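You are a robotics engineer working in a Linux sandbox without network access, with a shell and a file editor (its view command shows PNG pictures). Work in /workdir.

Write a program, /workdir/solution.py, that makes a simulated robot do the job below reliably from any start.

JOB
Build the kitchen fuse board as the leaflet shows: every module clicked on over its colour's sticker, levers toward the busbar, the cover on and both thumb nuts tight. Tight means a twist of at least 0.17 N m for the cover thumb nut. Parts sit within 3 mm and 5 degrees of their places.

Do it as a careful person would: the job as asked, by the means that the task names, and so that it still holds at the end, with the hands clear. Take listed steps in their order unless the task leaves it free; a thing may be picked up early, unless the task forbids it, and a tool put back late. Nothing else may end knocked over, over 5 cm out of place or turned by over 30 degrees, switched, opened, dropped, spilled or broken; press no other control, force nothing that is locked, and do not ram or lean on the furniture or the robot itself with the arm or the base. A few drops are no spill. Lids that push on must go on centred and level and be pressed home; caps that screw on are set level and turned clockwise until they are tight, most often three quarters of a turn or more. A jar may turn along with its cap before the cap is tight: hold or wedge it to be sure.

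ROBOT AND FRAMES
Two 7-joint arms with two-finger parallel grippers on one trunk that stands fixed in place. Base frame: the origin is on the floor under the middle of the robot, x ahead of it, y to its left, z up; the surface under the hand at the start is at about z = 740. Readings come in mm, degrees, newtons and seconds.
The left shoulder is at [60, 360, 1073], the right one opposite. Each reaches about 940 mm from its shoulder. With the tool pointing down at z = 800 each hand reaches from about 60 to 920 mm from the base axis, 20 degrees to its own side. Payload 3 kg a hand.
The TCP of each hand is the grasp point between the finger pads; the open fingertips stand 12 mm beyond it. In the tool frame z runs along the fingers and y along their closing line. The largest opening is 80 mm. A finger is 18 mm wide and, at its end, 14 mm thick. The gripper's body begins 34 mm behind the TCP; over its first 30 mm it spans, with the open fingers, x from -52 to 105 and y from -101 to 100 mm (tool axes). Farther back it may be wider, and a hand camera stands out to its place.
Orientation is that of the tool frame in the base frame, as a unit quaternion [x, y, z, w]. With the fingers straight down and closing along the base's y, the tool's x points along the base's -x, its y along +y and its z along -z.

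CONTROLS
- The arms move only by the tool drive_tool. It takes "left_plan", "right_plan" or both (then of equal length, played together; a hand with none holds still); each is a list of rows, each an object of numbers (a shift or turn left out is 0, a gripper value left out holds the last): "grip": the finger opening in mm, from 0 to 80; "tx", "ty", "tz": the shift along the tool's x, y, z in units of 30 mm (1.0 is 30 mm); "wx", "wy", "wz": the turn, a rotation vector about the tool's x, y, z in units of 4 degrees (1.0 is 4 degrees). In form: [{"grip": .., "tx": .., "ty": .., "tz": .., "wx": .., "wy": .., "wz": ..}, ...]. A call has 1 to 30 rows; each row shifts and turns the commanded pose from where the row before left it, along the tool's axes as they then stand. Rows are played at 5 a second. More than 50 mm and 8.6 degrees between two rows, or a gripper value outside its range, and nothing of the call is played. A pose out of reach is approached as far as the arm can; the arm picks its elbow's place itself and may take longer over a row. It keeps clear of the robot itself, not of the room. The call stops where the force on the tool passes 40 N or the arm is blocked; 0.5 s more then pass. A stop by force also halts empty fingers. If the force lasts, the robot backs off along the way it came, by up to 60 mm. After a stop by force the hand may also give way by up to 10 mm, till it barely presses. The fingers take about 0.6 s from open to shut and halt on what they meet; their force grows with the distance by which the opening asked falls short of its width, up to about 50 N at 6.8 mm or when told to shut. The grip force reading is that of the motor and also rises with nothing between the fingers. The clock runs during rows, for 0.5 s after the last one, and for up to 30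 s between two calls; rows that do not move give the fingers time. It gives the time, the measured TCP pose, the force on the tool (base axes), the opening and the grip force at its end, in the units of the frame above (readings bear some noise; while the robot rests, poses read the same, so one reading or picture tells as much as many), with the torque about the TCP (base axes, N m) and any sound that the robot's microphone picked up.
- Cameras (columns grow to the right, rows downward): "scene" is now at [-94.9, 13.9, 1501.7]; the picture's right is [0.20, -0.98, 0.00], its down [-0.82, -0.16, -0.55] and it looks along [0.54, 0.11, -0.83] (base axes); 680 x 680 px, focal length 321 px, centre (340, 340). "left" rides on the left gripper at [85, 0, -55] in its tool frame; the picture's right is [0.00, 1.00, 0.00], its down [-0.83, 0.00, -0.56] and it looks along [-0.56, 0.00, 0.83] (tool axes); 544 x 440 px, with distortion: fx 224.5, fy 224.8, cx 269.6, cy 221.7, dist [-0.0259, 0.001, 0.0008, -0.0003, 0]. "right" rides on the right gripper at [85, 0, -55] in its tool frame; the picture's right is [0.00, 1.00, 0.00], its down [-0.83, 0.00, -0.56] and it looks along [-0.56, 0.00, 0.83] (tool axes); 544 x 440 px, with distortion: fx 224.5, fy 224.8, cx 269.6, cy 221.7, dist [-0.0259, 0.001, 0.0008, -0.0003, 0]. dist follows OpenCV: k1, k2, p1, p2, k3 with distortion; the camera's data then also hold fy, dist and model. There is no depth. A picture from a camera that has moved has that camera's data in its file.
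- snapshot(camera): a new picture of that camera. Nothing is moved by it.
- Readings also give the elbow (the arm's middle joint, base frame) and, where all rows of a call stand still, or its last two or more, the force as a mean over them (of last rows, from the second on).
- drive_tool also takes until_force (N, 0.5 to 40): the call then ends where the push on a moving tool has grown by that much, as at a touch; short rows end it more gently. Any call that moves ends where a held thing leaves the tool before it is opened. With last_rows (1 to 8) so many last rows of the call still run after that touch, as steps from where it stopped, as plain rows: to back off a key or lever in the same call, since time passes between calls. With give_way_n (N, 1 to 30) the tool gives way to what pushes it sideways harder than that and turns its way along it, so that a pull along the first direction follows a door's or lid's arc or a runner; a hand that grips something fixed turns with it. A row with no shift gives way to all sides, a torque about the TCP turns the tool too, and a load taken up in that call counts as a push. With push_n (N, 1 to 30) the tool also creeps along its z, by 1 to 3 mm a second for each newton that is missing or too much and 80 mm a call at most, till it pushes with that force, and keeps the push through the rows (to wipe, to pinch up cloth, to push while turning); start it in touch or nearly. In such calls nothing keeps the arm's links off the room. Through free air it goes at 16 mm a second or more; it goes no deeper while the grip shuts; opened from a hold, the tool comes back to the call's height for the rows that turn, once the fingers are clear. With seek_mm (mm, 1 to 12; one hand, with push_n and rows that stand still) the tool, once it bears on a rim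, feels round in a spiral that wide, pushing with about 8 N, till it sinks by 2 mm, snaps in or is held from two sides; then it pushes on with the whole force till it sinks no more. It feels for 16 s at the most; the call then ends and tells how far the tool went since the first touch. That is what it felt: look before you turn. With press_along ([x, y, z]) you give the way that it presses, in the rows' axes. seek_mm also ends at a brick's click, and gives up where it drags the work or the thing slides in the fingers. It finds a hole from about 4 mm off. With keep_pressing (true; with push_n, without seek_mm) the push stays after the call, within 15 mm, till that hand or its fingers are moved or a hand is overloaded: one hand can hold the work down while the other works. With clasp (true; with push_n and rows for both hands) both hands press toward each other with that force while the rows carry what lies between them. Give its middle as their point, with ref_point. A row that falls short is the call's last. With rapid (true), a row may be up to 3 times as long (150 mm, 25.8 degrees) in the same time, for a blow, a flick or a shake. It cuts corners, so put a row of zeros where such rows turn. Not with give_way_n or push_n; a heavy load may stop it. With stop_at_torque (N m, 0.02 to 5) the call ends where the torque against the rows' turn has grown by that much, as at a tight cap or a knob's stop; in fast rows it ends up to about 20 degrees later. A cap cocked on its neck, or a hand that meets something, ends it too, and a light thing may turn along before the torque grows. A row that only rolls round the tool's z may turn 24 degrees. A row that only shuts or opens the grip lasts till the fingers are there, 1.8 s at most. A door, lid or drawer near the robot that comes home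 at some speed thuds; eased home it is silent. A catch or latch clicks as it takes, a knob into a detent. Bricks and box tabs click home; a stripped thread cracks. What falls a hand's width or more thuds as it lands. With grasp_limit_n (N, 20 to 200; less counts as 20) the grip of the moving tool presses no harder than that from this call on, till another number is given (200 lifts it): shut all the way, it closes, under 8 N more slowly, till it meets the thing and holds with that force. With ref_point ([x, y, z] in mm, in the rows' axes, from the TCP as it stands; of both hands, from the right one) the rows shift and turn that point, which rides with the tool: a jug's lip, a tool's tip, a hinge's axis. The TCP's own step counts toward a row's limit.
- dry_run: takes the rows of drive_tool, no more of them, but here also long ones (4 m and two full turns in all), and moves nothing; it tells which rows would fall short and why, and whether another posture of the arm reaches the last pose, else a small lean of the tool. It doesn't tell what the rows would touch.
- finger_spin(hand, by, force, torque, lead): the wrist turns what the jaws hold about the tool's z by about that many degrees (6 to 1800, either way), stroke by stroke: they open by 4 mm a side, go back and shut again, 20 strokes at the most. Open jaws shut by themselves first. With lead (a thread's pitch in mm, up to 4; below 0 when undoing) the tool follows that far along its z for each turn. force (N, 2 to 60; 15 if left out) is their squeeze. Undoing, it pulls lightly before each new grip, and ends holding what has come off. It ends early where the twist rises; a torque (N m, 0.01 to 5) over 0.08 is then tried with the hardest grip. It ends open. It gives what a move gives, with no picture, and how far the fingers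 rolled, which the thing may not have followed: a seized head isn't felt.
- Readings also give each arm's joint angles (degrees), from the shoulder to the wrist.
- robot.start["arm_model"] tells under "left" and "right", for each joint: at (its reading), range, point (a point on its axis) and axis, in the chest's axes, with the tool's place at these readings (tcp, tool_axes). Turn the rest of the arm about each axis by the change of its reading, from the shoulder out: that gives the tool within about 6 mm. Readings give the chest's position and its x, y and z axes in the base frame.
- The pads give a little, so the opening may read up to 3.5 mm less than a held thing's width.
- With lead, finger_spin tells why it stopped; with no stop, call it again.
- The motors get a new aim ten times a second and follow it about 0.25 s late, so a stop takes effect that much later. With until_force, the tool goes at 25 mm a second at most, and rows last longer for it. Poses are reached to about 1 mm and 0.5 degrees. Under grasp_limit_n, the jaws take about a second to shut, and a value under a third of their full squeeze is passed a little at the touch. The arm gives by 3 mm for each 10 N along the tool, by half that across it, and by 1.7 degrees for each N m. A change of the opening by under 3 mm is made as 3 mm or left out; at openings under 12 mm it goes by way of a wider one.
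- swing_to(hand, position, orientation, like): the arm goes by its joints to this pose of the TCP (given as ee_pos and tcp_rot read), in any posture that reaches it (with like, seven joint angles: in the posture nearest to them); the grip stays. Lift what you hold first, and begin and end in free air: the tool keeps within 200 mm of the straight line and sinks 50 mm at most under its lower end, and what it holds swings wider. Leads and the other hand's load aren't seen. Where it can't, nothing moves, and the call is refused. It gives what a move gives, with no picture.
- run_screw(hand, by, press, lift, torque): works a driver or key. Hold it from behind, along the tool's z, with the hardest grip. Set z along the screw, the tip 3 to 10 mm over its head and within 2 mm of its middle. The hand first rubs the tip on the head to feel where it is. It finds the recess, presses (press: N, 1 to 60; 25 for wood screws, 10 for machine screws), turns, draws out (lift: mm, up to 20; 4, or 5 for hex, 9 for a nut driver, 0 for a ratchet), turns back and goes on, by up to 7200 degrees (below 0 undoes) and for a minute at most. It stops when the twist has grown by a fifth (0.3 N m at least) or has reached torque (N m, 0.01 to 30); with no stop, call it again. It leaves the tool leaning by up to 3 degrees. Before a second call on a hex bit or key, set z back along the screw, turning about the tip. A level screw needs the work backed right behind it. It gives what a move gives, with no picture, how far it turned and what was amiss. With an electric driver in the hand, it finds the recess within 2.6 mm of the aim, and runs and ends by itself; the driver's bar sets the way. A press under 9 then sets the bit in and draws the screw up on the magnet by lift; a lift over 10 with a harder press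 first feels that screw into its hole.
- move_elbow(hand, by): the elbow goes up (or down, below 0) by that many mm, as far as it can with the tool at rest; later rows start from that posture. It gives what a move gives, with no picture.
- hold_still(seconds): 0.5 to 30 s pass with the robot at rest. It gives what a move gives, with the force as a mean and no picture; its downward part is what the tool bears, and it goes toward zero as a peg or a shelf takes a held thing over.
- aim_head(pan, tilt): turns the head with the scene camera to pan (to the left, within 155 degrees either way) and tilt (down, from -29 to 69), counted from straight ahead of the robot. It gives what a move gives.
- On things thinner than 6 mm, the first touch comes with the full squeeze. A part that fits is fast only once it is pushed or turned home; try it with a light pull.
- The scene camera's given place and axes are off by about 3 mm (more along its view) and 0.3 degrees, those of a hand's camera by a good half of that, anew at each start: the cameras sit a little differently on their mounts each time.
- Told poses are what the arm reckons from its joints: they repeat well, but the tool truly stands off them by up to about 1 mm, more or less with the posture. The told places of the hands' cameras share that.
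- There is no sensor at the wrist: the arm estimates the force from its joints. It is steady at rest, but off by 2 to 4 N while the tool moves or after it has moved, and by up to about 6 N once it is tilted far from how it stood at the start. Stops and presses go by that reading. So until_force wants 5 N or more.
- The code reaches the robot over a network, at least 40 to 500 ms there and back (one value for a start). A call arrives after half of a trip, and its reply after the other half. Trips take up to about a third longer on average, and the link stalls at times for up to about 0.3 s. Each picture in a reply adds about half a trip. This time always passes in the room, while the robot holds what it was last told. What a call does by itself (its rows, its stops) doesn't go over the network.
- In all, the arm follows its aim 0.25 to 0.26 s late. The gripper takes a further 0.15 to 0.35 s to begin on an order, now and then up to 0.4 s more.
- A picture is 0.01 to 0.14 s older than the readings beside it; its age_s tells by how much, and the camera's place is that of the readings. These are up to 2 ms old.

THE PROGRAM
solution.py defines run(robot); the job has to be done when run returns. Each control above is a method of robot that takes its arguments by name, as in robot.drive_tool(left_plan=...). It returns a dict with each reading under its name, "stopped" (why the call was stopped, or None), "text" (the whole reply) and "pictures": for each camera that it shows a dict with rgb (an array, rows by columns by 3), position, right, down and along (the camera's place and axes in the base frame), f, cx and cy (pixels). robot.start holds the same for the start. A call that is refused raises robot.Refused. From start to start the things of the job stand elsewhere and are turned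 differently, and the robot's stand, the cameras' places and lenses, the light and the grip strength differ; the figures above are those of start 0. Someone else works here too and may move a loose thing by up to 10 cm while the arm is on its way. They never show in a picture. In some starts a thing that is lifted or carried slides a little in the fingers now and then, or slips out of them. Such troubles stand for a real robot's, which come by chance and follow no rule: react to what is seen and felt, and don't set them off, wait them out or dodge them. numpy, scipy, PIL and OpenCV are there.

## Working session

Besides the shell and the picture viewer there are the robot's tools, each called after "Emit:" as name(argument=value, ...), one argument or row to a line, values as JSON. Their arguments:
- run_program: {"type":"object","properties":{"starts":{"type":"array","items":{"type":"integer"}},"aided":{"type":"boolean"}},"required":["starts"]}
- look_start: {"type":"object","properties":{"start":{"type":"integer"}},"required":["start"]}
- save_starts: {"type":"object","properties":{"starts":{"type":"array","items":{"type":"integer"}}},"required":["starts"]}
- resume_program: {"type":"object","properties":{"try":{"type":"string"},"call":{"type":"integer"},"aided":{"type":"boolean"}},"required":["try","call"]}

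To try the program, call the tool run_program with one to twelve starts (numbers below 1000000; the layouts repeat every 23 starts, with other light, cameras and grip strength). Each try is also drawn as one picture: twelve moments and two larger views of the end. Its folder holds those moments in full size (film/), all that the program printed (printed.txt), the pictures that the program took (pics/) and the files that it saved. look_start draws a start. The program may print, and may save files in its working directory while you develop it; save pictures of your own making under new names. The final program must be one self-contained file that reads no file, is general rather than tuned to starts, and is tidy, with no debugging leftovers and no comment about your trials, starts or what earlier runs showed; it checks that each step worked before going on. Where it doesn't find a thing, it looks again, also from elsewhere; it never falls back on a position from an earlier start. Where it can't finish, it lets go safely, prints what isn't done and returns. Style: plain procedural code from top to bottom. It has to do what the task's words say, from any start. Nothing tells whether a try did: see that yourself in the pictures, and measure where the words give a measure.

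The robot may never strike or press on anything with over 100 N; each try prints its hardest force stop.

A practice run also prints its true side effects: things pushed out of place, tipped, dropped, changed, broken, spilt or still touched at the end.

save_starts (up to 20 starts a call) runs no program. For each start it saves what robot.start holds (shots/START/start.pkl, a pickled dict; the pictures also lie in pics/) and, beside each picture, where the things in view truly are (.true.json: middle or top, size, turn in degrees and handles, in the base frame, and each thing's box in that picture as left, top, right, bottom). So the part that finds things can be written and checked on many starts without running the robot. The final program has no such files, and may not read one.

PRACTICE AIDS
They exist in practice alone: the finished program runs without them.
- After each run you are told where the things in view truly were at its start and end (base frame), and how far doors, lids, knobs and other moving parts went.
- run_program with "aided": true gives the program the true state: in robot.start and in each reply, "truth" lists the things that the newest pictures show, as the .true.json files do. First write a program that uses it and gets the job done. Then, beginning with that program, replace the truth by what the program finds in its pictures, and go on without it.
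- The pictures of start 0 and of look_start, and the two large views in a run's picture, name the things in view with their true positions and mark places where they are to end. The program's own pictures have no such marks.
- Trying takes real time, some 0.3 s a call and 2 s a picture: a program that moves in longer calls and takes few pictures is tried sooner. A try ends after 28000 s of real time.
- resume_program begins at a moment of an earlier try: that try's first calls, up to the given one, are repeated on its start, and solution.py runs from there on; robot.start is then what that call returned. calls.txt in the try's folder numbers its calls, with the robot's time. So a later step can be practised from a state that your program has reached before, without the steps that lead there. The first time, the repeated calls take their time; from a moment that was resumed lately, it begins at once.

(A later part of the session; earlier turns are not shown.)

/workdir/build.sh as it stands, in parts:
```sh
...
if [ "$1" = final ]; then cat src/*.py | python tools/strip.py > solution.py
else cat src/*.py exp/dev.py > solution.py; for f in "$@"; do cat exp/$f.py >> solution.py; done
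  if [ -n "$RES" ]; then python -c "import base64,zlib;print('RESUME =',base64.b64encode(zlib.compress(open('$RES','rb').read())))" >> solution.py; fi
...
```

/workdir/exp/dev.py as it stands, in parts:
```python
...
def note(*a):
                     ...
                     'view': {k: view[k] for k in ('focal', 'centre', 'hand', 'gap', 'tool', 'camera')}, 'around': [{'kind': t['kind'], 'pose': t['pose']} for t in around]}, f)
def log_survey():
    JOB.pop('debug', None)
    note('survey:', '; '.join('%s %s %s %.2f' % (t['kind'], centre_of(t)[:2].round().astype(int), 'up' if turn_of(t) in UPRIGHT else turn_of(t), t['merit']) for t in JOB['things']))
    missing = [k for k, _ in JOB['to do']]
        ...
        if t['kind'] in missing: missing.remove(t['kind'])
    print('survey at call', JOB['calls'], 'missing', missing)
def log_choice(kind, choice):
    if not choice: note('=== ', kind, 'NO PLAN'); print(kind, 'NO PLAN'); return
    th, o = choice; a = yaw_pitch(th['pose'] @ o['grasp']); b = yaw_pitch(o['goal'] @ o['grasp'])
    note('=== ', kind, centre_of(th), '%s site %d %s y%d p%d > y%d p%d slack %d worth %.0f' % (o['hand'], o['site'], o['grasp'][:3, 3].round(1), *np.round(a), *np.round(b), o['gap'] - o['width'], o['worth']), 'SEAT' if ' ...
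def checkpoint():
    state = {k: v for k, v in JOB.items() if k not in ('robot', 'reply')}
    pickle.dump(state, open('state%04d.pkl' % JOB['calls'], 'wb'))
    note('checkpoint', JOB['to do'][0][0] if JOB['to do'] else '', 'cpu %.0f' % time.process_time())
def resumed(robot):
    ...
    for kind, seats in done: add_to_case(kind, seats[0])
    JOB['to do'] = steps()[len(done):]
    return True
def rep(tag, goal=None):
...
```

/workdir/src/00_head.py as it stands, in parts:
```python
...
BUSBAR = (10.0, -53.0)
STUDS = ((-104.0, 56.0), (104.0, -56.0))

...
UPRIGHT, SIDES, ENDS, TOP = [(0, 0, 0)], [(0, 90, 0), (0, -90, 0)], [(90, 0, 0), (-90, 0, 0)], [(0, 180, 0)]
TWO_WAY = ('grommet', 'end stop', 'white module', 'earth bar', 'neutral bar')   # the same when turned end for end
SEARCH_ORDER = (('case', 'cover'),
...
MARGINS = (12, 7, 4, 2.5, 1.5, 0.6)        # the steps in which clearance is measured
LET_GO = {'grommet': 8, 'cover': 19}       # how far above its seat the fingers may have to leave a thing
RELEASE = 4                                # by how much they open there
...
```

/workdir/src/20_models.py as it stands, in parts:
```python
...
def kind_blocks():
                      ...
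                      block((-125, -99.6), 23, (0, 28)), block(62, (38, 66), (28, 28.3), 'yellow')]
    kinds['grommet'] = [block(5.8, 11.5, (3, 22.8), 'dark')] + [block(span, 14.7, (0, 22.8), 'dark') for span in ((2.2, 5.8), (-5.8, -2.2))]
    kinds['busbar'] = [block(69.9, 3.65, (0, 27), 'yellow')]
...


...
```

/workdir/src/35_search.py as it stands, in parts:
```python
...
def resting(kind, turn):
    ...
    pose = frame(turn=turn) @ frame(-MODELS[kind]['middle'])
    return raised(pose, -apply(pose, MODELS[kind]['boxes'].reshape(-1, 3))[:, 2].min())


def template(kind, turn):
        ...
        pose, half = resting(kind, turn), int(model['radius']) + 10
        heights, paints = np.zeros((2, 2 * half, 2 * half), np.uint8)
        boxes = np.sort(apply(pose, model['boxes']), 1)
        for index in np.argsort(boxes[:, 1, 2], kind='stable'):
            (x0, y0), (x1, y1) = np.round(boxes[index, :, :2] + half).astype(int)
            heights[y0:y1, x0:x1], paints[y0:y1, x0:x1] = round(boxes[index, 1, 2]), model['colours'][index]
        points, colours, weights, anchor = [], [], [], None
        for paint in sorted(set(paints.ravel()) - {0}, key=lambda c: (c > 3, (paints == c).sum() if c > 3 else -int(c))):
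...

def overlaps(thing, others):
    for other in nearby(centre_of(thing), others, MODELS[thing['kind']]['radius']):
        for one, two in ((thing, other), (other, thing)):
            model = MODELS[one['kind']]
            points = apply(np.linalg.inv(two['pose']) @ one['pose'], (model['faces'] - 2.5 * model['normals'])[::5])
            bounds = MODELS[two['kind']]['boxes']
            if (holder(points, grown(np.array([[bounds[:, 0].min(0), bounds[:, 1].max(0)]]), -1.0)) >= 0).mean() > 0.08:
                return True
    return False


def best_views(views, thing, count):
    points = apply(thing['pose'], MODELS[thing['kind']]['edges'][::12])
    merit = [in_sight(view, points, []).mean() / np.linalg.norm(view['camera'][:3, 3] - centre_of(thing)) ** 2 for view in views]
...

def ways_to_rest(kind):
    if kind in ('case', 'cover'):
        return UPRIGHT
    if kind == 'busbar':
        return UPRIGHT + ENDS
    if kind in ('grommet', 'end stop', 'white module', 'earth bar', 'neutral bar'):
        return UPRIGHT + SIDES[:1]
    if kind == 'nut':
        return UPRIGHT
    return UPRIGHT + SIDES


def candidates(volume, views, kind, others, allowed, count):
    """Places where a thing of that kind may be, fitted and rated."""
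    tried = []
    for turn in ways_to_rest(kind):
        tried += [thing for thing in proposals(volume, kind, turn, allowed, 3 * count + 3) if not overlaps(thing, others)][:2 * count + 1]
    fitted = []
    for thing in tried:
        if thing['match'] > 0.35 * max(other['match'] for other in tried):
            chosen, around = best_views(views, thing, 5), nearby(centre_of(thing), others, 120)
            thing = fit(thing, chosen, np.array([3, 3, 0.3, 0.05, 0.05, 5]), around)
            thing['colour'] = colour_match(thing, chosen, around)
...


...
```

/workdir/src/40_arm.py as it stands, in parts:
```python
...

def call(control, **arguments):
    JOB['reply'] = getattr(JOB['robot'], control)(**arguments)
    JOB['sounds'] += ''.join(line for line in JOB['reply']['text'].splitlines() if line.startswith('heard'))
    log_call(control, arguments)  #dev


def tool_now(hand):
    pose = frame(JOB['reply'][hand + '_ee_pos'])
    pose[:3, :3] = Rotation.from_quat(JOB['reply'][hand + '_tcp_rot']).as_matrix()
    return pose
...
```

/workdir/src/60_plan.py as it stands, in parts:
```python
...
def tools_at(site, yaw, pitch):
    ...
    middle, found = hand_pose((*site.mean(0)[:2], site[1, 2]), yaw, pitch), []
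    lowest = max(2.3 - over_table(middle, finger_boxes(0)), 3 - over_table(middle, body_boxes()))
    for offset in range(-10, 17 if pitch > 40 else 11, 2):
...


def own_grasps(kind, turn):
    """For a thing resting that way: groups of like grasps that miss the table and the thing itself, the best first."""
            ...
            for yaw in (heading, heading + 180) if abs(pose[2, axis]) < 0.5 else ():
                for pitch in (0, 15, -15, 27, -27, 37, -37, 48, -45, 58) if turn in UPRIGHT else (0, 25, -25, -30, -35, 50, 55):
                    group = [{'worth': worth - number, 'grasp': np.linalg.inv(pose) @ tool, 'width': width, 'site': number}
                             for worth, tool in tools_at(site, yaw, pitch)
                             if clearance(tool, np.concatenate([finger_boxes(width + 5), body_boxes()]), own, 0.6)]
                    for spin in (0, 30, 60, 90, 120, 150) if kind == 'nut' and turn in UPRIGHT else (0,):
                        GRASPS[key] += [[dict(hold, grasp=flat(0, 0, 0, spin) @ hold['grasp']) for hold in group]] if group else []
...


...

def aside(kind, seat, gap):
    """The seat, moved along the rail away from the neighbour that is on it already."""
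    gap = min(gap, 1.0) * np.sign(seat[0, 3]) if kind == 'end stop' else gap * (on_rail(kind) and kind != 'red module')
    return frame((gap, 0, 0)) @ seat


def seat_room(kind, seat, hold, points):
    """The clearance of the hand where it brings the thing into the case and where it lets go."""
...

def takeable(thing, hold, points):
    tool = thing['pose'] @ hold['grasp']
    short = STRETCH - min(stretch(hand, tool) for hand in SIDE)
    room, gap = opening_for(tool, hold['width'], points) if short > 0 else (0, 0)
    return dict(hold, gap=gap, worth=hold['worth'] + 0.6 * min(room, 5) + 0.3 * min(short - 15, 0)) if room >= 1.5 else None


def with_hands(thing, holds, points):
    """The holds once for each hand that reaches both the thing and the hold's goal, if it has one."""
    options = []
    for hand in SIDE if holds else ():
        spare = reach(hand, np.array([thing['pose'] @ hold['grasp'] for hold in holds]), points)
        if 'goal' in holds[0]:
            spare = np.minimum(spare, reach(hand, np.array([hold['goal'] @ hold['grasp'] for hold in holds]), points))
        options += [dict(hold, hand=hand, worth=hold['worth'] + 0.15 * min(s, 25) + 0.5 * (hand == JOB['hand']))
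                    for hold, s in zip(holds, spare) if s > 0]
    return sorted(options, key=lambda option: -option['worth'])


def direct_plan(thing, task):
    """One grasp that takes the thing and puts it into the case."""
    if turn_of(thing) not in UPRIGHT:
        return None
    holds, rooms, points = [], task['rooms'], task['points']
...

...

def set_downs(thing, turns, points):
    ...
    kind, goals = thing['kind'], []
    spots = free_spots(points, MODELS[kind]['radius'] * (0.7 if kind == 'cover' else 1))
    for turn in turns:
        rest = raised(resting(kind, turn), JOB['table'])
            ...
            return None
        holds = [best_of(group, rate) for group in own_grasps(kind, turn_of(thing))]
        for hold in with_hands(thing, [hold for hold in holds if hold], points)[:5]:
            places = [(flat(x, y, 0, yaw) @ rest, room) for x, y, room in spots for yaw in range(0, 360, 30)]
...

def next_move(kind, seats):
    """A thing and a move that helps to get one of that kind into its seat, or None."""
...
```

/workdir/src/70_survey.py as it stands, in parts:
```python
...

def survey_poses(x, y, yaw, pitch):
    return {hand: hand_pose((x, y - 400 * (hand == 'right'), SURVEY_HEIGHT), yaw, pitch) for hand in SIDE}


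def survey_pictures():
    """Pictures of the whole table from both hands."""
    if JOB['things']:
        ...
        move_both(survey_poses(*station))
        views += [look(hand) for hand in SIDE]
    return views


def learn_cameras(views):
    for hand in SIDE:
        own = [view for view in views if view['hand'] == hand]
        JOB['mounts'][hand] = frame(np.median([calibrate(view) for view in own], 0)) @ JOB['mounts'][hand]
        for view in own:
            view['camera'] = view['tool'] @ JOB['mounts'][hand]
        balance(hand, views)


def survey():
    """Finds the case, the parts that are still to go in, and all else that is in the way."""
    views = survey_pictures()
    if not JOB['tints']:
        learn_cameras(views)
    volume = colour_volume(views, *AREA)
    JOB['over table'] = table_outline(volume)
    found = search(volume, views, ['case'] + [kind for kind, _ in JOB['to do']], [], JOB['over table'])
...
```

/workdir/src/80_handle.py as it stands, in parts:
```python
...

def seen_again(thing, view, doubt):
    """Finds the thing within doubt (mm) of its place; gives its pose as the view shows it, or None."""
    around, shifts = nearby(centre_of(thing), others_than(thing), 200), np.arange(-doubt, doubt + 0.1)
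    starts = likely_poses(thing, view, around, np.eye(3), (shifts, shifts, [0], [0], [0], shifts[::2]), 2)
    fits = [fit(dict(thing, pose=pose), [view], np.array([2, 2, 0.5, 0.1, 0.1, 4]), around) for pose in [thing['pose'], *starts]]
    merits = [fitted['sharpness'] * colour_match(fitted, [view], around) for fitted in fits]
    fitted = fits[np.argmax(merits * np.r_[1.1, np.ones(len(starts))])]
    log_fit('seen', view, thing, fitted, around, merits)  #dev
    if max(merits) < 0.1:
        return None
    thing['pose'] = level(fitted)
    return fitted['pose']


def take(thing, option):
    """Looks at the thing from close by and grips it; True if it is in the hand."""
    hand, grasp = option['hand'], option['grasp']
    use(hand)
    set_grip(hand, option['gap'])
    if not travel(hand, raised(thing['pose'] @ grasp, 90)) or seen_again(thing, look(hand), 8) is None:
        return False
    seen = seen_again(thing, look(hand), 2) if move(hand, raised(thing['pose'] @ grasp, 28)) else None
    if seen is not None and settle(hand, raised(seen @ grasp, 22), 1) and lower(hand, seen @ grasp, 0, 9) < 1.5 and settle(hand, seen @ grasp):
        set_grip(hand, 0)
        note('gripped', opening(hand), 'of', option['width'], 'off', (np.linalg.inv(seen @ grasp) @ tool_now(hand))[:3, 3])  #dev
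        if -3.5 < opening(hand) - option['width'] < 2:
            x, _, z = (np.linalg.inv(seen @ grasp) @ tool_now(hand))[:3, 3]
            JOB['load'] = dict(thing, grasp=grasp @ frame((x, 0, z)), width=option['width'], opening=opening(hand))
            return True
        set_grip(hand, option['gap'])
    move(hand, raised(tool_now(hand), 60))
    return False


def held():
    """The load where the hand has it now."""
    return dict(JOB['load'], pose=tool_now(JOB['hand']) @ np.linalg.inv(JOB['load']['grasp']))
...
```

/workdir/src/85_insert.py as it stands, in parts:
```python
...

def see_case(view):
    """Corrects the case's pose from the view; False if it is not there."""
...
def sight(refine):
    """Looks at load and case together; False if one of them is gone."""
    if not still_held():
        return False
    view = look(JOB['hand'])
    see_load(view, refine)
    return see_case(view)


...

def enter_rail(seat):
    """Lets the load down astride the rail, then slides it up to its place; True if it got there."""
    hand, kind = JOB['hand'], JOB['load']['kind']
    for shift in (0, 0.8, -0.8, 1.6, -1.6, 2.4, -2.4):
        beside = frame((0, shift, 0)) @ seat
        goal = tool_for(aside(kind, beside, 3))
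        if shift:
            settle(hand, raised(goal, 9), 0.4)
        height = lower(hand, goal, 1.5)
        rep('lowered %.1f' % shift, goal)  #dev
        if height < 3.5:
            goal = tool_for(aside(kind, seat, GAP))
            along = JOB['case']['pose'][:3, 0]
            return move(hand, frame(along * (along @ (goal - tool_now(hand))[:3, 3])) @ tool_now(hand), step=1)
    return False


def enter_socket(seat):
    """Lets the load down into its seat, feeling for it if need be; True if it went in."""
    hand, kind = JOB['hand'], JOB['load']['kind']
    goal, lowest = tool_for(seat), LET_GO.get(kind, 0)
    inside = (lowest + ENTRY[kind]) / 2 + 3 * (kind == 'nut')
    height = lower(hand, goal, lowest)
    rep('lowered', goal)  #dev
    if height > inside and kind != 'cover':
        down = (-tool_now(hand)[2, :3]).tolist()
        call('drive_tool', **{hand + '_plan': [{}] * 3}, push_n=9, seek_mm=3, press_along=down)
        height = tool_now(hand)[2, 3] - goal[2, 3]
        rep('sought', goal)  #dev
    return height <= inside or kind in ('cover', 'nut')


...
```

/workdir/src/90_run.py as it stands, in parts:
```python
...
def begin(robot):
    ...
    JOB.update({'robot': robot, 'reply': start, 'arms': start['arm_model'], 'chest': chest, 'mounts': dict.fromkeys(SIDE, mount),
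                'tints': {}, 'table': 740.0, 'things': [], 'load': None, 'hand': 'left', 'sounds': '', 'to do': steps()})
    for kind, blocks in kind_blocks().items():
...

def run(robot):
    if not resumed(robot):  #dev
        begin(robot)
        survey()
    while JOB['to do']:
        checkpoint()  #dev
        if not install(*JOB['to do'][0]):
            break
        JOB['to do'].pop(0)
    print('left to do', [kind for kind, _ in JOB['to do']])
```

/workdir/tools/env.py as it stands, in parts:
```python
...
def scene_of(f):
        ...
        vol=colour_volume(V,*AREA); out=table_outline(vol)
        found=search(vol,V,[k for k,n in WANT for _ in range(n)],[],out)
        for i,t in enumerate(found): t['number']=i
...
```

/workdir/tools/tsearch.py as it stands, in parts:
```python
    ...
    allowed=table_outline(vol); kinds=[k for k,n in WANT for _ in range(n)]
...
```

View /workdir/view/f.png

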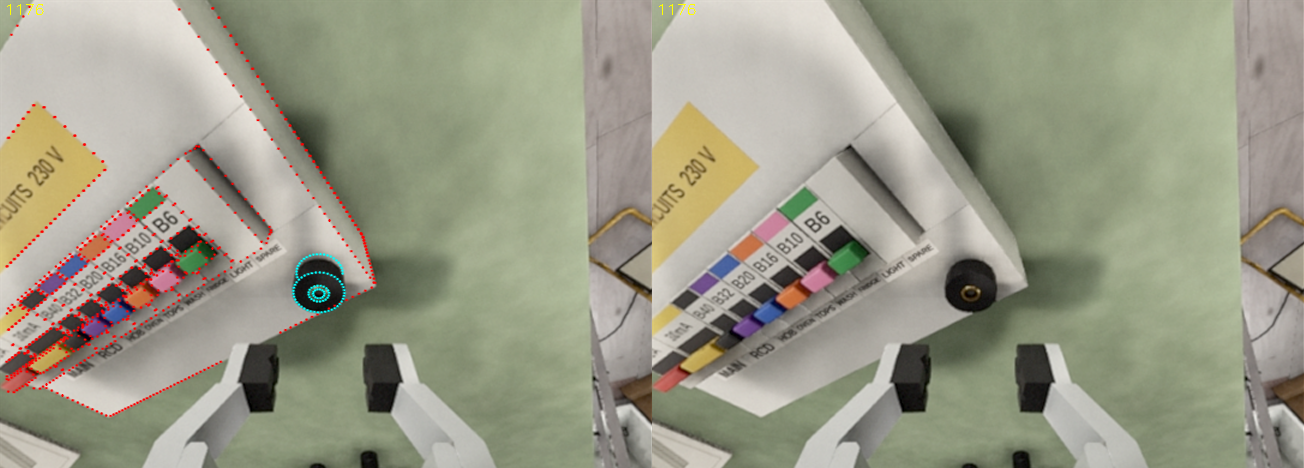

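```bash
cd /workdir && cp -r src /workdir/src_bak1 && python - <<'E'
exec(open('tools/edit.py').read())
# ---- head
sub('src/00_head.py',"TWO_WAY = (","LEANS = (0.2, 0.37, 0.53, 0.68, 0.84)      # how far over a thing may have fallen before a neighbour caught it\nTWO_WAY = (")
# ---- models
func('src/20_models.py','crosses','''
def passage(points, directions, boxes):
    """Where the rays from the points enter and leave each box, in multiples of their length."""
    directions = np.where(abs(directions) < 1e-6, 1e-6, directions).astype(np.float32)
    enter, leave = np.float32(0), np.float32(np.inf)
    for k in range(3):
        low, high = ((boxes[:, end, k] - points[:, k, None]).astype(np.float32) / directions[..., k, None] for end in (0, 1))
        enter, leave = np.maximum(enter, np.minimum(low, high)), np.minimum(leave, np.maximum(low, high))
    return enter, leave


def crosses(points, directions, boxes, reach=1.0):
    """Whether the rays from the points meet any of the boxes within reach times their length."""
    enter, leave = passage(points, directions, boxes)
    return (enter < np.minimum(leave, reach)).any(1)
''')
# ---- search
f='src/35_search.py'
sub(f,'''    return raised(pose, -apply(pose, MODELS[kind]['boxes'].reshape(-1, 3))[:, 2].min())
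''','''    return raised(pose, -apply(pose, corners(MODELS[kind]['boxes']))[:, 2].min())


def turns_near(thing):
    """The six ways of resting, the nearest to the thing's pose first."""
    return sorted(UPRIGHT + SIDES + ENDS + TOP, key=lambda turn: -frame(turn=turn)[2, :3] @ thing['pose'][2, :3])


def turn_of(thing):
    return turns_near(thing)[0]


def over_table(pose, boxes):
    return apply(pose, corners(boxes))[:, 2].min() - JOB['table']


def rests_flat(thing):
    """Whether the thing stands on the table alone, on one of its six sides."""
    squarely = abs(thing['pose'][2, :3]).max() > np.cos(np.radians(5))
    return squarely and abs(over_table(thing['pose'], MODELS[thing['kind']]['boxes'])) < 4


def level(thing):
    """The thing's pose without the small errors of height and tilt that pictures leave."""
    rest = resting(thing['kind'], turn_of(thing))
    turn = thing['pose'] @ np.linalg.inv(rest)
    return flat(*centre_of(thing)[:2], JOB['table'], np.degrees(np.arctan2(turn[1, 0], turn[0, 0]))) @ rest


def from_above(model, pose, half):
    """Heights and colours of a thing at that pose, on a millimetre grid about the origin."""
    steps = np.arange(-half, half) + 0.5
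    heights, paints = np.zeros((2, 2 * half, 2 * half), np.uint8)
    for row, y in enumerate(steps):
        starts = apply(np.linalg.inv(pose), np.c_[steps, 0 * steps + y, 0 * steps + 200])
        enter, leave = passage(starts, -pose[2, :3], model['boxes'])
        tops = np.where(enter < leave, 200 - enter + 0.001 * np.arange(enter.shape[1]), 0)
        heights[row], paints[row] = tops.max(1).round(), model['colours'][tops.argmax(1)] * tops.any(1)
    return heights, paints
''')
sub(f,'''        heights, paints = np.zeros((2, 2 * half, 2 * half), np.uint8)
        boxes = np.sort(apply(pose, model['boxes']), 1)
        for index in np.argsort(boxes[:, 1, 2], kind='stable'):
            (x0, y0), (x1, y1) = np.round(boxes[index, :, :2] + half).astype(int)
            heights[y0:y1, x0:x1], paints[y0:y1, x0:x1] = round(boxes[index, 1, 2]), model['colours'][index]
''','''        heights, paints = from_above(model, pose, half)
''')
func(f,'overlaps','''
def overlaps(thing, others):
    """Whether the thing takes up room that another one has. Only one that leans may reach over a rim."""
    for other in nearby(centre_of(thing), others, MODELS[thing['kind']]['radius']):
        for one, two in ((thing, other), (other, thing)):
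            model, boxes = MODELS[one['kind']], MODELS[two['kind']]['boxes']
            points = apply(np.linalg.inv(two['pose']) @ one['pose'], (model['faces'] - 2.5 * model['normals'])[::5])
            if rests_flat(one) and rests_flat(two):
                boxes = np.array([[boxes[:, 0].min(0), boxes[:, 1].max(0)]])
            if (holder(points, grown(boxes, -1.0)) >= 0).mean() > 0.08:
                return True
    return False
''')
func(f,'ways_to_rest','''
def ways_to_rest(kind):
    """The usual ways, and those that a fall may leave it in."""
    if kind in ('case', 'cover', 'nut'):
        return UPRIGHT, []
    count = 1 if kind in TWO_WAY else 2
    fallen, on_end = (ENDS, []) if kind == 'busbar' else (SIDES[:count], ENDS[:count])
    return UPRIGHT + fallen, on_end + [tuple(share * angle for angle in turn) for turn in fallen for share in LEANS]


def rated(thing, views, others, credit):
    """The thing, fitted to the views that show it best, with a merit for how well it fits."""
    chosen, around = best_views(views, thing, 5), nearby(centre_of(thing), others, 120)
    if not rests_flat(thing):
        thing = fit(thing, chosen, np.array([3, 3, 2, 4, 4, 5]), around, blurs=(4, 3, 3, 2, 2, 1.5, 1, 0.7, 0.7))
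    if rests_flat(thing):
        thing = fit(dict(thing, pose=level(thing)), chosen, np.array([3, 3, 0.3, 0.05, 0.05, 5]), around)
    else:
        credit *= 0.85 if abs(over_table(thing['pose'], MODELS[thing['kind']]['boxes'])) < 4 else 0.4
    thing['colour'] = colour_match(thing, chosen, around)
    return dict(thing, merit=credit * thing['match'] ** 0.5 * thing['colour'] * thing['sharpness'])
''')
func(f,'candidates','''
def candidates(volume, views, kind, others, free, count):
    """Places where a thing of that kind may be, fitted and rated. Falls are reckoned with only on looking again."""
    usual, after_fall = ways_to_rest(kind)
    tried = []
    for turn in usual:
        tried += [thing for thing in proposals(volume, kind, turn, free, 3 * count + 3) if not overlaps(thing, others)][:2 * count + 1]
    if JOB['things']:
        rims = cv2.dilate(free, np.ones((21, 21), np.uint8))
        fallen = [thing for turn in after_fall for thing in proposals(volume, kind, turn, rims, 2 * count) if not overlaps(thing, others)]
        tried += sorted(fallen, key=lambda thing: -thing['match'])[:4 * count + 3]
    least = 0.35 * max((thing['match'] for thing in tried), default=0)
    return [rated(thing, views, others, 0.85 if kind == 'busbar' and turn_of(thing) not in UPRIGHT else 1)
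            for thing in tried if thing['match'] > least]
''')
func(f,'search','''
def search(volume, views, kinds, trusted):
    """One thing for each of the kinds, as far as they are seen. Those trusted are also tried where they were."""
    found = []
    for group in SEARCH_ORDER:
        wanted, free = [kind for kind in kinds if kind in group], JOB['over table'].copy()
        if 'case' not in group:
            free &= 1 - cv2.morphologyEx((volume['values'][0, :, :, 0] < 50).astype(np.uint8), cv2.MORPH_OPEN, np.ones((50, 50), np.uint8))
        free[:, max(0, int((FARTHEST - volume['low'][0]) / CELL)):] = 0
        for other in found:
            cv2.fillConvexPoly(free, footprint(other, volume['low'], CELL), 0)
        fitted = [thing for kind in dict.fromkeys(wanted) for thing in candidates(volume, views, kind, found, free, wanted.count(kind))]
        fitted += [rated(thing, views, found, 1.15) for thing in trusted if thing['kind'] in wanted]
        JOB.setdefault('debug', []).extend(fitted)  #dev
        for thing in sorted(fitted, key=lambda thing: -thing['merit']):
            if thing['kind'] in wanted and thing['merit'] > LEAST_MERIT and not overlaps(thing, found):
                wanted.remove(thing['kind'])
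                found.append(thing)
    return found
''')
func('src/50_obstacles.py','over_table','')
func('src/80_handle.py','level','')
f='src/60_plan.py'
func(f,'turn_of','''
def tool_at(pose, hold):
    """The tool's pose where it takes a thing at that pose. With a skew, the shutting fingers turn the thing."""
    tool = pose @ hold['grasp']
    return flat(*tool[:3, 3], hold['skew']) @ frame(-tool[:3, 3]) @ tool if 'skew' in hold else tool


def ways_to_take(thing):
    """Groups of grasps for the thing as it rests or leans."""
    if not rests_flat(thing):
        own = top_points(thing)
        return [[hold for hold in group if misses(thing['pose'] @ hold['grasp'], hold['width'], own)]
                for turn in turns_near(thing)[:2] for group in own_grasps(thing['kind'], turn)]
    groups = own_grasps(thing['kind'], turn_of(thing))
    far = min(stretch(hand, hand_pose(centre_of(thing), 0)) for hand in SIDE) > STRETCH + 40
    return groups + [[dict(hold, skew=skew, worth=hold['worth'] - 4) for hold in group]
                     for skew in ((15, -15) if far else ()) for group in groups if group[0]['site'] == 0 and group[0]['width'] < 55]
''')
sub(f,'''def own_grasps(kind, turn):''','''def misses(tool, width, own):
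    """Whether the open hand gets down to that pose past the table and the points of the thing itself."""
    fingers = finger_boxes(width + 5)
    return (over_table(tool, fingers) > 2.3 and over_table(tool, body_boxes()) > 3 and -46 < yaw_pitch(tool)[1] < 61
            and clearance(tool, np.concatenate([fingers, body_boxes()]), own, 0.6))


def own_grasps(kind, turn):''')
sub(f,'''                for pitch in (0, 15, -15, 27, -27, 37, -37, 48, -45, 58) if turn in UPRIGHT else (0, 25, -25, -30, -35, 50, 55):
''','''                for pitch in UPRIGHT_PITCHES if turn in UPRIGHT else LYING_PITCHES:
''')
sub(f,'''                             for worth, tool in tools_at(site, yaw, pitch)
                             if clearance(tool, np.concatenate([finger_boxes(width + 5), body_boxes()]), own, 0.6)]
''','''                             for worth, tool in tools_at(site, yaw, pitch) if misses(tool, width, own)]
''')
sub('src/00_head.py',"LET_GO = {","UPRIGHT_PITCHES = (0, 7, -7, 15, -15, 27, -27, 37, -37, 48, -45, 58)\nLYING_PITCHES = (0, 8, -8, 16, -16, 25, -25, -30, -35, 38, 50, 55)\nLET_GO = {")
sub(f,"> 190\n","> 225\n")
func(f,'aside','''
def aside(kind, seat, gap):
    """The seat, moved along the rail away from the neighbour that is on it already."""
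    if kind == 'end stop':
        gap = 1.0 if seat[0, 3] > 0 else -0.4
    return frame((gap * (on_rail(kind) and kind != 'red module'), 0, 0)) @ seat
''')
func(f,'takeable','''
def takeable(thing, hold, points):
    tool = tool_at(thing['pose'], hold)
    short = STRETCH - min(stretch(hand, tool) for hand in SIDE)
    room, gap = opening_for(tool, hold['width'] + 10 * ('skew' in hold), points) if short > 0 else (0, 0)
    return dict(hold, gap=gap, worth=hold['worth'] + 0.6 * min(room, 5) + 0.3 * min(short - 15, 0)) if room >= 1.5 else None


def failures(hand, tool):
    """How often in this step a move has failed that began with about that pose of that hand."""
    return sum(other == hand and np.linalg.norm(tool[:3, 3] - pose[:3, 3]) < 20 and np.trace(tool[:3, :3].T @ pose[:3, :3]) > 2.9
               for other, pose in JOB['failed'])
''')
func(f,'with_hands','''
def with_hands(thing, holds, points):
    """The holds once for each hand that reaches both the thing and the hold's goal, if it has one."""
    options, tools = [], np.array([tool_at(thing['pose'], hold) for hold in holds])
    for hand in SIDE if holds else ():
        spare, failed = reach(hand, tools, points), [failures(hand, tool) for tool in tools]
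        if 'goal' in holds[0]:
            spare = np.minimum(spare, reach(hand, np.array([hold['goal'] @ hold['grasp'] for hold in holds]), points))
        options += [dict(hold, hand=hand, worth=hold['worth'] + 0.15 * min(s, 25) + 0.5 * (hand == JOB['hand']) - 3 * count)
                    for hold, s, count in zip(holds, spare, failed) if s > 0 and count < 2]
    return sorted(options, key=lambda option: -option['worth'])
''')
sub(f,"    if turn_of(thing) not in UPRIGHT:\n        return None","    if turn_of(thing) not in UPRIGHT or not rests_flat(thing):\n        return None")
sub(f,"    spots = free_spots(points, MODELS[kind]['radius'] * (0.7 if kind == 'cover' else 1))\n","    spots, groups = free_spots(points, MODELS[kind]['radius'] * (0.7 if kind == 'cover' else 1)), ways_to_take(thing)\n")
sub(f,"for group in own_grasps(kind, turn_of(thing))]\n","for group in groups]\n")
func(f,'next_move','''
def fetching_plan(thing, seats):
    """The thing and any move that brings it out into the open, or None."""
    options = set_downs(thing, turns_near(thing)[:1 if rests_flat(thing) else 2], obstacles(others_than(thing)))
    return next(((thing, option) for option in options), None)


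def next_move(kind, seats):
    """A thing and a move that helps to get one of that kind into its seat, or None."""
    things = [thing for thing in JOB['things'] if thing['kind'] == kind]
    detours = (detour(thing, seats) for detour in (clearing_plan, fetching_plan) for thing in things)
    return shortest_plan(things, seats) or next(filter(None, detours), None)
''')
E
sed -i 's/^JOB\[.table.\]=740.0; JOB\[.tints.\]={}/JOB["table"]=740.0; JOB["tints"]={}; JOB["failed"]=[]; JOB["things"]=[]/' tools/env.py
sed -i "s/found=search(vol,V,\[k for k,n in WANT for _ in range(n)\],\[\],out)/JOB['over table']=out; JOB['things']=[]; found=search(vol,V,[k for k,n in WANT for _ in range(n)],[])/" tools/env.py
sed -i "s/found=search(vol,V,kinds,\[\],allowed)/JOB['over table']=allowed; JOB['things']=[1] if os.environ.get('UPSET') else []; found=search(vol,V,kinds,[])/; s/or (k in ('grommet','end stop','nut') and turn_of(t) not in UPRIGHT)/or (k in ('grommet','end stop','nut') and turn_of(t) not in UPRIGHT) or not rests_flat(t)/; s/^    pickle.dump(/    if not JOB['things']: pickle.dump(/" tools/tsearch.py; ./build.sh
```

```text
(no output)
```

```bash
cd /workdir && python - <<'E'
exec(open('tools/edit.py').read())
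f='src/40_arm.py'
func(f,'call','''
def call(control, **arguments):
    try:
        JOB['reply'] = getattr(JOB['robot'], control)(**arguments)
    except JOB['robot'].Refused as refusal:
        JOB['reply'] = dict(JOB['reply'], stopped='refused', text=str(refusal))
    JOB['sounds'] += ''.join(line for line in JOB['reply']['text'].splitlines() if line.startswith('heard'))
    log_call(control, arguments)  #dev
''')
func(f,'swing','''
def swing(hand, goal, joints, straight):
    """Swings to the goal. Where the arm finds no way, it is led there in a straight line or along its joints' way."""
    quaternion = Rotation.from_matrix(goal[:3, :3]).as_quat()
    call('swing_to', hand=hand, position=goal[:3, 3].tolist(), orientation=quaternion.tolist(), like=joints.tolist())
    if JOB['reply']['stopped'] != 'refused':
        return not JOB['reply']['stopped']
    count = int(abs(joints - joints_now(hand)) @ [0.4, 0.4, 0.4, 0.3, 0.15, 0.15, 0.15]) + 2
    by_joints = forward(hand, np.linspace(joints_now(hand), joints, count))[0]
    note('swing refused', joints_now(hand), joints, count, straight)  #dev
    return drive(hand, line_to(hand, goal) if straight else by_joints) and move(hand, goal)
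''')
f='src/70_survey.py'
func(f,'travel','''
def load_gone():
    return bool(JOB['load']) and abs(opening(JOB['hand']) - JOB['load']['opening']) > 2.5


def rise(hand, goal, least):
    """Goes up until the way to above the goal is clear; gives the pose there and its joint angles."""
    points, lifts = obstacles(standing()), np.arange(0, 361, 30)
    ends, end_spare = inverse(hand, np.array([raised(goal, lift) for lift in lifts]))
    for _ in range(4):
        here = tool_now(hand)
        starts, start_spare = inverse(hand, np.array([raised(here, lift) for lift in lifts]))
        starts[0], start_spare[0] = joints_now(hand), 1
        pairs = sorted(((a, b) for a in np.flatnonzero(start_spare > 0) for b in np.flatnonzero(end_spare > 0)), key=sum)
        clear = (pair for pair in pairs if lifts[pair[1]] >= least and way_is_clear(hand, starts[pair[0]], ends[pair[1]], points))
        first, last = next(clear, pairs[-1] if pairs else (0, 0))
        note('travel', hand, goal[:3, 3], np.round(yaw_pitch(goal)), 'lifts', lifts[first], lifts[last], 'HIGHEST' if not pairs or (first, last) == pairs[-1] else '')  #dev
        if first == 0 or not move(hand, raised(here, lifts[first])):
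            break
    return raised(goal, lifts[last]), ends[last]


def travel(hand, goal):
    """Up, across, and down to the goal, on a higher way if one is barred; True if the tool got there."""
    for retry in range(3):
        above, joints = rise(hand, goal, 60 * retry)
        if not load_gone() and swing(hand, above, joints, straight=retry == 1):
            return move(hand, goal)
        if load_gone():
            break
        move(hand, raised(tool_now(hand), 60))
    return False
''')
func(f,'survey_poses','''
def survey_poses(x, y, yaw, pitch):
    """Each survey looks from slightly different places."""
    x, y = x + 20 * np.cos(2.4 * JOB['surveys']) - 20, y + 45 * np.sin(2.4 * JOB['surveys'])
    return {hand: hand_pose((x, y - 400 * (hand == 'right'), SURVEY_HEIGHT), yaw, pitch) for hand in SIDE}
''')
sub(f,"    if JOB['things']:\n        for hand in sorted","    if JOB['surveys']:\n        for hand in sorted")
sub(f,'''        views += [look(hand) for hand in SIDE]
    return views
''','''        views += [look(hand) for hand in SIDE]
    JOB['surveys'] += 1
    return views


def close_pictures(thing):
    """Pictures from low over the place of a thing, from as many sides as an arm gets to."""
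    points, centre = obstacles(JOB['things']), np.append(centre_of(thing)[:2], JOB['table'] + 45)
    tools = np.array([hand_pose(centre, yaw, pitch) @ frame((0, 0, -130)) for yaw in range(0, 360, 30) for pitch in (0, 25, -25, 45)])
    roomy = np.array([hand_clearance(raised(tool, -10), 80, points) >= 12 for tool in tools])
    usable = {hand: tools[roomy & (reach(hand, tools, points) > 8)] for hand in SIDE}
    hand = max(SIDE, key=lambda hand: len(usable[hand]))
    if not len(usable[hand]):
        return []
    eyes = (usable[hand] @ JOB['mounts'][hand])[:, :3, 3] - centre
    chosen = dict.fromkeys(np.linalg.norm(eyes - (x, y, 180), axis=1).argmin() for x, y in ((-80, 0), (0, 80), (80, 0), (0, -80)))
    use(hand)
    set_grip(hand, 80)
    return [look(hand) for index in chosen if travel(hand, usable[hand][index])]
''')
func(f,'survey','''
def survey(doubted=None):
    """Finds the case, the parts that are still to go in, and all else that is in the way. Looks again if one is missing."""
    kinds = ['case'] + [kind for kind, _ in JOB['to do']]
    close = close_pictures(doubted) if doubted else []
    for _ in range(2):
        views = survey_pictures() + close
        if not JOB['tints']:
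            learn_cameras(views)
        volume = colour_volume(views, *AREA)
        JOB['over table'] = table_outline(volume)
        found = search(volume, views, kinds, [thing for thing in JOB['things'] if thing is not doubted])
        JOB['things'] = [dict(thing, number=number) for number, thing in enumerate(found)]
        JOB['case'] = next((thing for thing in JOB['things'] if thing['kind'] == 'case'), None)
        JOB['strangers'] = strangers(views, found, JOB['over table'])
        log_survey(views)  #dev
        if len(found) == len(kinds):
            break
''')
f='src/80_handle.py'
func(f,'seen_again','''
def seen_again(thing, view, doubt):
    """Finds the thing within doubt (mm) of its place; gives its pose as the view shows it, or None."""
    around, shifts = nearby(centre_of(thing), others_than(thing), 200), np.arange(-doubt, doubt + 0.1)
    starts = likely_poses(thing, view, around, np.eye(3), (shifts, shifts, [0], [0], [0], shifts[::2]), 2)
    tilt = 0.1 if rests_flat(thing) else 0.7
    fits = [fit(dict(thing, pose=pose), [view], np.array([2, 2, 0.5, tilt, tilt, 4]), around) for pose in [thing['pose'], *starts]]
    merits = [fitted['sharpness'] * (0.2 + 0.8 * colour_match(fitted, [view], around)) for fitted in fits]
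    fitted = fits[np.argmax(merits * np.r_[1.1, np.ones(len(starts))])]
    log_fit('seen', view, thing, fitted, around, merits)  #dev
    if max(merits) < 0.1:
        return None
    thing['pose'] = level(fitted) if rests_flat(thing) else fitted['pose']
    return fitted['pose']
''')
func(f,'take','''
def take(thing, option):
    """Looks at the thing from close by and grips it; True if it is in the hand."""
    hand = option['hand']
    use(hand)
    set_grip(hand, option['gap'])
    if not travel(hand, raised(tool_at(thing['pose'], option), 90)) or seen_again(thing, look(hand), 8) is None:
        return False
    seen = seen_again(thing, look(hand), 2) if move(hand, raised(tool_at(thing['pose'], option), 28)) else None
    goal = None if seen is None else tool_at(seen, option)
    if goal is not None and settle(hand, raised(goal, 22), 1) and lower(hand, goal, 0, 9) < 1.5 and settle(hand, goal):
        set_grip(hand, 0)
        x, _, z = (np.linalg.inv(goal) @ tool_now(hand))[:3, 3]
        note('gripped', opening(hand), 'of', option['width'], 'off', (np.linalg.inv(goal) @ tool_now(hand))[:3, 3])  #dev
        if -3.5 < opening(hand) - option['width'] < 2:
            grasp = option['grasp'] @ frame((x, 0, z))
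            JOB['load'] = dict(thing, pose=tool_now(hand) @ np.linalg.inv(grasp), grasp=grasp, width=option['width'], opening=opening(hand))
            return True
        set_grip(hand, option['gap'])
    move(hand, raised(tool_now(hand), 60))
    return False
''')
func(f,'still_held','')
func(f,'set_down','''
def set_down(place, gap):
    """Stands the load at that pose on the table; True if it got there."""
    hand = JOB['hand']
    if not travel(hand, raised(place @ JOB['load']['grasp'], 30)) or load_gone():
        return False
    see_load(look(hand), True)
    goal = place @ JOB['load']['grasp']
    move(hand, raised(goal, 12))
    height = lower(hand, goal, -4)
    note('set down at %.1f' % height, 'over table %.1f %.1f' % (over_table(tool_now(hand), finger_boxes(opening(hand))), over_table(tool_now(hand), body_boxes())))  #dev
    if load_gone():
        return False
    let_go(gap)
    move(hand, raised(tool_now(hand), 40))
    return True


def put_back(gap):
    """Empties the hand: what it still holds goes back where it came from, or else to an open place."""
    hand, load = JOB['hand'], JOB['load']
    spots = free_spots(obstacles(standing()), MODELS[load['kind']]['radius'])[:4]
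    set_grip(hand, 0)
    note('put back', opening(hand))  #dev
    for x, y in [centre_of(load)[:2], *(spot[:2] for spot in spots)]:
        load['opening'] = opening(hand)
        if load['opening'] < 2.5 or set_down(frame((*((x, y) - centre_of(load)[:2]), 0)) @ load['pose'], gap):
            break
    else:
        lower(hand, raised(tool_now(hand), JOB['table'] - tool_now(hand)[2, 3]), 12)
    JOB['load'] = None
    set_grip(hand, gap)
    move(hand, raised(tool_now(hand), 40))
''')
f='src/85_insert.py'
func(f,'see_case','''
def see_case(view, hiding):
    """Corrects the case's pose from the view, in which that thing hides a part of it; False if the case is not there."""
    case = JOB['case']
    around = [hiding, *nearby(centre_of(case), others_than(case, hiding), 200)]
    fitted = fit(case, [view], np.array([3, 3, 0.8, 0.15, 0.15, 2]), around, blurs=(4, 3, 2, 1.5, 1, 0.7, 0.7))
    log_fit('case', view, case, fitted, around, [])  #dev
    if fitted['sharpness'] < 0.27:
        return False
    case['pose'], JOB['case as seen'] = level(fitted), fitted['pose']
    return True
''')
sub(f,"    if not still_held():\n        return False","    if load_gone():\n        return False")
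sub(f,"    return see_case(view)\n","    return see_case(view, held())\n")
func(f,'enter_rail','''
def enter_rail(seat):
    """Lets the load down astride the rail, feeling for it if need be; True if it got there."""
    hand, kind = JOB['hand'], JOB['load']['kind']
    for shift in (0, 0.8, -0.8, 1.6, -1.6, 2.4, -2.4):
        goal = tool_for(aside(kind, frame((0, shift, 0)) @ seat, 3))
        if shift:
            settle(hand, raised(goal, 9), 0.4)
        height = lower(hand, goal, 1.5)
        rep('lowered %.1f' % shift, goal)  #dev
        if height < 3.5:
            return True
    return False


def click_on(seat):
    """Slides the load along the rail to its place and presses; True once it snaps on."""
    hand, along = JOB['hand'], JOB['case']['pose'][:3, 0]
    away = -1 if seat[0, 3] < RAIL[0][1] else 1
    for place in (aside(JOB['load']['kind'], seat, GAP), *(frame((away * gap, 0, 0)) @ seat for gap in (0, 1.6, -1))):
        shift = along @ (tool_for(place) - tool_now(hand))[:3, 3]
        if 'snap' in JOB['sounds'] or load_gone() or not move(hand, frame(along * shift) @ tool_now(hand), step=1):
            break
        press(hand, PRESS)
        rep('pressed', tool_for(seat))  #dev
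    return 'snap' in JOB['sounds']
''')
sub(f,"    inside = (lowest + ENTRY[kind]) / 2 + 3 * (kind == 'nut')\n","    inside = (lowest + ENTRY[kind]) / 2 + 3 * (kind in ('nut', 'cover'))\n")
sub(f,"    return height <= inside or kind in ('cover', 'nut')\n","    return height <= inside\n")
func(f,'miss_of','''
def press_neighbours(seat):
    """Presses on the modules next to the seat until each that was heard to come off has snapped on again."""
    done = [x for colour, x, _ in RAIL if x <= seat[0, 3] or all(kind != colour + ' module' for kind, _ in JOB['to do'])]
    for x in sorted(done, key=lambda x: abs(x - seat[0, 3] + 1))[:3]:
        if JOB['sounds'].count('snap') <= JOB['sounds'].count('pop'):
            poke(JOB['hand'], (x, 12, 72), PRESS)
    return JOB['sounds'].count('snap') > JOB['sounds'].count('pop')


def seen_in_place(thing, seat):
    """Looks at a thing that has been put in, twice if in doubt, and notes where it is; True unless it is seen to be amiss."""
    hand, case = JOB['hand'], JOB['case']
    for _ in range(2):
        view = look(hand)
        see_case(view, dict(thing, pose=case['pose'] @ seat))
        place = JOB['case as seen'] @ seat
        fits = [fit(dict(thing, pose=raised(place, height)), [view], np.full(6, 2.0), [case])
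                for height in ((0, 8, 16) if thing['kind'] == 'cover' else (0,))]
        fitted = max(fits, key=lambda fitted: fitted['sharpness'])
        miss, thing['pose'] = np.linalg.inv(place) @ fitted['pose'], fitted['pose']
        log_fit('after', view, dict(thing, pose=place), fitted, [case], [fitted['sharpness'] for fitted in fits])  #dev
        note('   seated', miss[:3, 3], rotation_vector(miss))  #dev
        near = (abs(miss[:3, 3]) < (3, 3, 5 if thing['kind'] == 'nut' else 3.5)).all() and np.linalg.norm(rotation_vector(miss)) < 5
        if fitted['samples'] < 20 or near and fitted['sharpness'] > 0.18:
            return True
        move(hand, raised(tool_now(hand), 25))
    return False
''')
func(f,'insert','''
def put_in(seat):
    """Lets the load into its seat and makes it fast; True if that was felt or heard."""
    kind = JOB['load']['kind']
    if on_rail(kind):
        return enter_rail(seat) and click_on(seat)
    if not enter_socket(seat):
        return False
    if kind == 'nut':
        return screw_on(seat)
    if kind not in LET_GO:
        press(JOB['hand'], 25 if kind == 'busbar' else PRESS)
        rep('pressed', tool_for(seat))  #dev
    return 'snap' in JOB['sounds'] or not kind.endswith(' bar')


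def insert(thing, seat):
    """Puts the load into its seat, lets go and checks it; gives the outcome as carry_out does."""
    hand, kind, JOB['sounds'] = JOB['hand'], thing['kind'], ''
    for _ in range(3):
        if load_gone() or not bring_over(seat):
            return 'failed'
        if put_in(seat):
            break
        note('FAILED')  #dev
        move(hand, raised(tool_now(hand), HOVER))
    else:
        return 'failed'
    let_go(JOB['load']['width'] + RELEASE * (2 if kind == 'nut' else 1))
    move(hand, raised(tool_now(hand), 45))
    if kind == 'grommet':
        height = poke(hand, apply(seat, [(0, 0, GROMMET)])[0], 30)
        set_grip(hand, 40)
        if height > 1.7:  # only its grooved end lets it all the way down
            thing['pose'] = JOB['case']['pose'] @ raised(seat, GROMMET + height) @ frame(turn=TOP[0])
            return 'moved'
    if on_rail(kind) and not press_neighbours(seat):
        return 'stuck'
    if not seen_in_place(thing, seat):
        return 'moved' if kind in ('grommet', 'busbar', 'cover') else 'stuck'
    JOB['things'] = others_than(thing)
    add_to_case(kind, seat)
    return 'seated'
''')
sub('src/00_head.py',"STUDS = (","GROMMET = 22.8                             # its height\nSTUDS = (")
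sub('src/20_models.py',"[block(5.8, 11.5, (3, 22.8), 'dark')] + [block(span, 14.7, (0, 22.8), 'dark') for span in ((2.2, 5.8), (-5.8, -2.2))]","[block(5.8, 11.5, (3, GROMMET), 'dark'), *(block(about(x, 1.8), 14.7, (0, GROMMET), 'dark') for x in (4, -4))]")
f='src/90_run.py'
sub(f,"'sounds': '', 'to do': steps()})","'sounds': '', 'surveys': 0, 'to do': steps()})")
func(f,'install','''
def carry_out(thing, option):
    """Makes one move and leaves the hand empty. Gives 'moved', 'seated', 'failed', or 'stuck' where no new try can help."""
    if not take(thing, option):
        return 'failed'
    if 'seat' in option:
        outcome = insert(thing, option['seat'])
    else:
        outcome = 'moved' if set_down(option['goal'], option['gap']) else 'failed'
    if JOB['load']:
        put_back(option['gap'])
    return outcome


def install(kind, seats):
    """Gets a thing of that kind into its seat, looking round anew after each failure; True once it is there."""
    JOB['failed'], setbacks = [], 0
    for _ in range(18):
        choice = JOB['case'] and next_move(kind, seats)
        log_choice(kind, choice)  #dev
        outcome = carry_out(*choice) if choice else 'failed'
        if outcome not in ('seated', 'moved'): print(JOB['calls'], kind, outcome)  #dev
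        if outcome == 'failed':
            setbacks += 1
            if setbacks > 5:
                break
            if choice:
                JOB['failed'].append((choice[1]['hand'], tool_at(choice[0]['pose'], choice[1])))
            checkpoint(choice)  #dev
            survey(choice[0] if choice else next((thing for thing in JOB['things'] if thing['kind'] == kind), None))
        elif outcome != 'moved':
            return outcome == 'seated'
    return False
''')
func(f,'run','''
def run(robot):
    if not resumed(robot):  #dev
        begin(robot)
        survey()
    checkpoint()  #dev
    while JOB['to do'] and install(*JOB['to do'][0]):
        JOB['to do'].pop(0)
        checkpoint()  #dev
    for hand in sorted(SIDE, key=lambda hand: hand != JOB['hand']):
        park(hand)
    if JOB['to do']:
        print('Not done:', ', '.join(kind for kind, _ in JOB['to do']))
    else:
        print('The fuse board is built and both nuts are tight.')
''')
# ---- dev
f='exp/dev.py'
sub(f,"def log_survey():\n    JOB.pop('debug', None)\n","""def log_survey(views):
    JOB.pop('debug', None)
    if JOB['surveys'] > 1:
        keep = [dict({k: v[k] for k in ('focal', 'centre', 'hand', 'gap', 'tool', 'camera')}, image=cv2.imencode('.png', v['image'])[1]) for v in views]
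        pickle.dump({'views': keep, 'tints': JOB['tints'], 'things': JOB['things'], 'left': len(JOB['to do'])}, open('survey%04d.pkl' % JOB['calls'], 'wb'))
""")
sub(f,"'up' if turn_of(t) in UPRIGHT else turn_of(t)","('up' if turn_of(t) in UPRIGHT else turn_of(t)) if rests_flat(t) else 'ASKEW %s' % t['pose'][2, :3].round(2).tolist()")
sub(f,"    print('survey at call', JOB['calls'], 'missing', missing)","    if missing or JOB['surveys'] > 1: print('survey', JOB['calls'], missing or '', [t['kind'] for t in JOB['things'] if not rests_flat(t)] or '')")
sub(f,"def checkpoint():\n    state = {k: v for k, v in JOB.items() if k not in ('robot', 'reply')}\n","def checkpoint(choice=None):\n    state = {k: v for k, v in JOB.items() if k not in ('robot', 'reply')}; state['doubted'] = choice and choice[0]\n")
sub(f,"    JOB['to do'] = steps()[len(done):]\n    return True","    JOB['to do'] = steps()[len(done):]; JOB.setdefault('surveys', 1); JOB.setdefault('failed', [])\n    if JOB.get('doubted'): survey(JOB.pop('doubted'))\n    return True")
sub(f,"a = yaw_pitch(th['pose'] @ o['grasp']); b = yaw_pitch(o['goal'] @ o['grasp'])\n    note('=== ', kind,","a = yaw_pitch(tool_at(th['pose'], o)); b = yaw_pitch(o['goal'] @ o['grasp'])\n    note('=== ', kind, ('' if th['kind'] == kind else 'CLEAR ' + th['kind']) + ('SKEW' if 'skew' in o else ''),")
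E
grep -n "still_held\|miss_of" src/*.py exp/dev.py; ./build.sh; export OMP_NUM_THREADS=1; (python tools/tsearch.py runs/017_start* runs/016_start* > /tmp/ts1.txt 2>&1 &) ; UPSET=1 timeout 560 python tools/tsearch.py runs/017_start4[0-3] 2>&1 | cut -c1-150; cat /tmp/ts1.txt | cut -c1-150
```

```text
40 missing [] time 49.4 min merit 0.17
41 missing [] time 47.7 min merit 0.18
42 missing [] time 46.2 min merit 0.22
43 BAD grommet        [948.  27. 751.] m 0.60 c 0.51 s 0.18 merit 0.07 alt 2.73 err 567.4 yaw -167.0
43 missing [] time 41.0 min merit 0.07
```

```bash
cd /workdir; cat /tmp/ts1.txt | cut -c1-150; ps aux | grep tsearch | head -3; grep -n "still_held\|miss_of" src/*.py exp/dev.py; wc -l src/* | tail -1
```

```text
39 missing [] time 21.6 min merit 0.14
40 missing [] time 18.8 min merit 0.17
41 BAD yellow module  [ 748. -311.  757.] m 0.40 c 0.75 s 0.18 merit 0.08 alt 0.75 err 522.5 lying
41 missing [] time 21.7 min merit 0.08
42 missing [] time 20.5 min merit 0.22
43 BAD grommet        [948.  27. 751.] m 0.60 c 0.51 s 0.18 merit 0.07 alt 2.73 err 567.4 yaw -167.0
43 missing [] time 18.8 min merit 0.07
44 missing [] time 20.2 min merit 0.15
45 missing [] time 20.2 min merit 0.15
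59 missing [] time 17.0 min merit 0.17
36 missing [] time 18.4 min merit 0.18
38 BAD yellow module  [ 256. -162.  758.] m 0.72 c 0.86 s 0.47 merit 0.34 alt 0.38 err 3.1 lying
38 BAD red module     [ 349. -123.  777.] m 0.52 c 0.75 s 0.49 merit 0.27 alt 0.38 err 3.1 yaw 0.1
38     end stop       [765.  91. 759.] m 0.71 c 0.63 s 0.37 merit 0.20 alt 0.87 err 1.9 yaw 180.0
38 missing [] time 18.6 min merit 0.15
agent     7194  0.0  0.0   4320  2604 ?        S    20:33   0:00 grep tsearch
 1839 total
```

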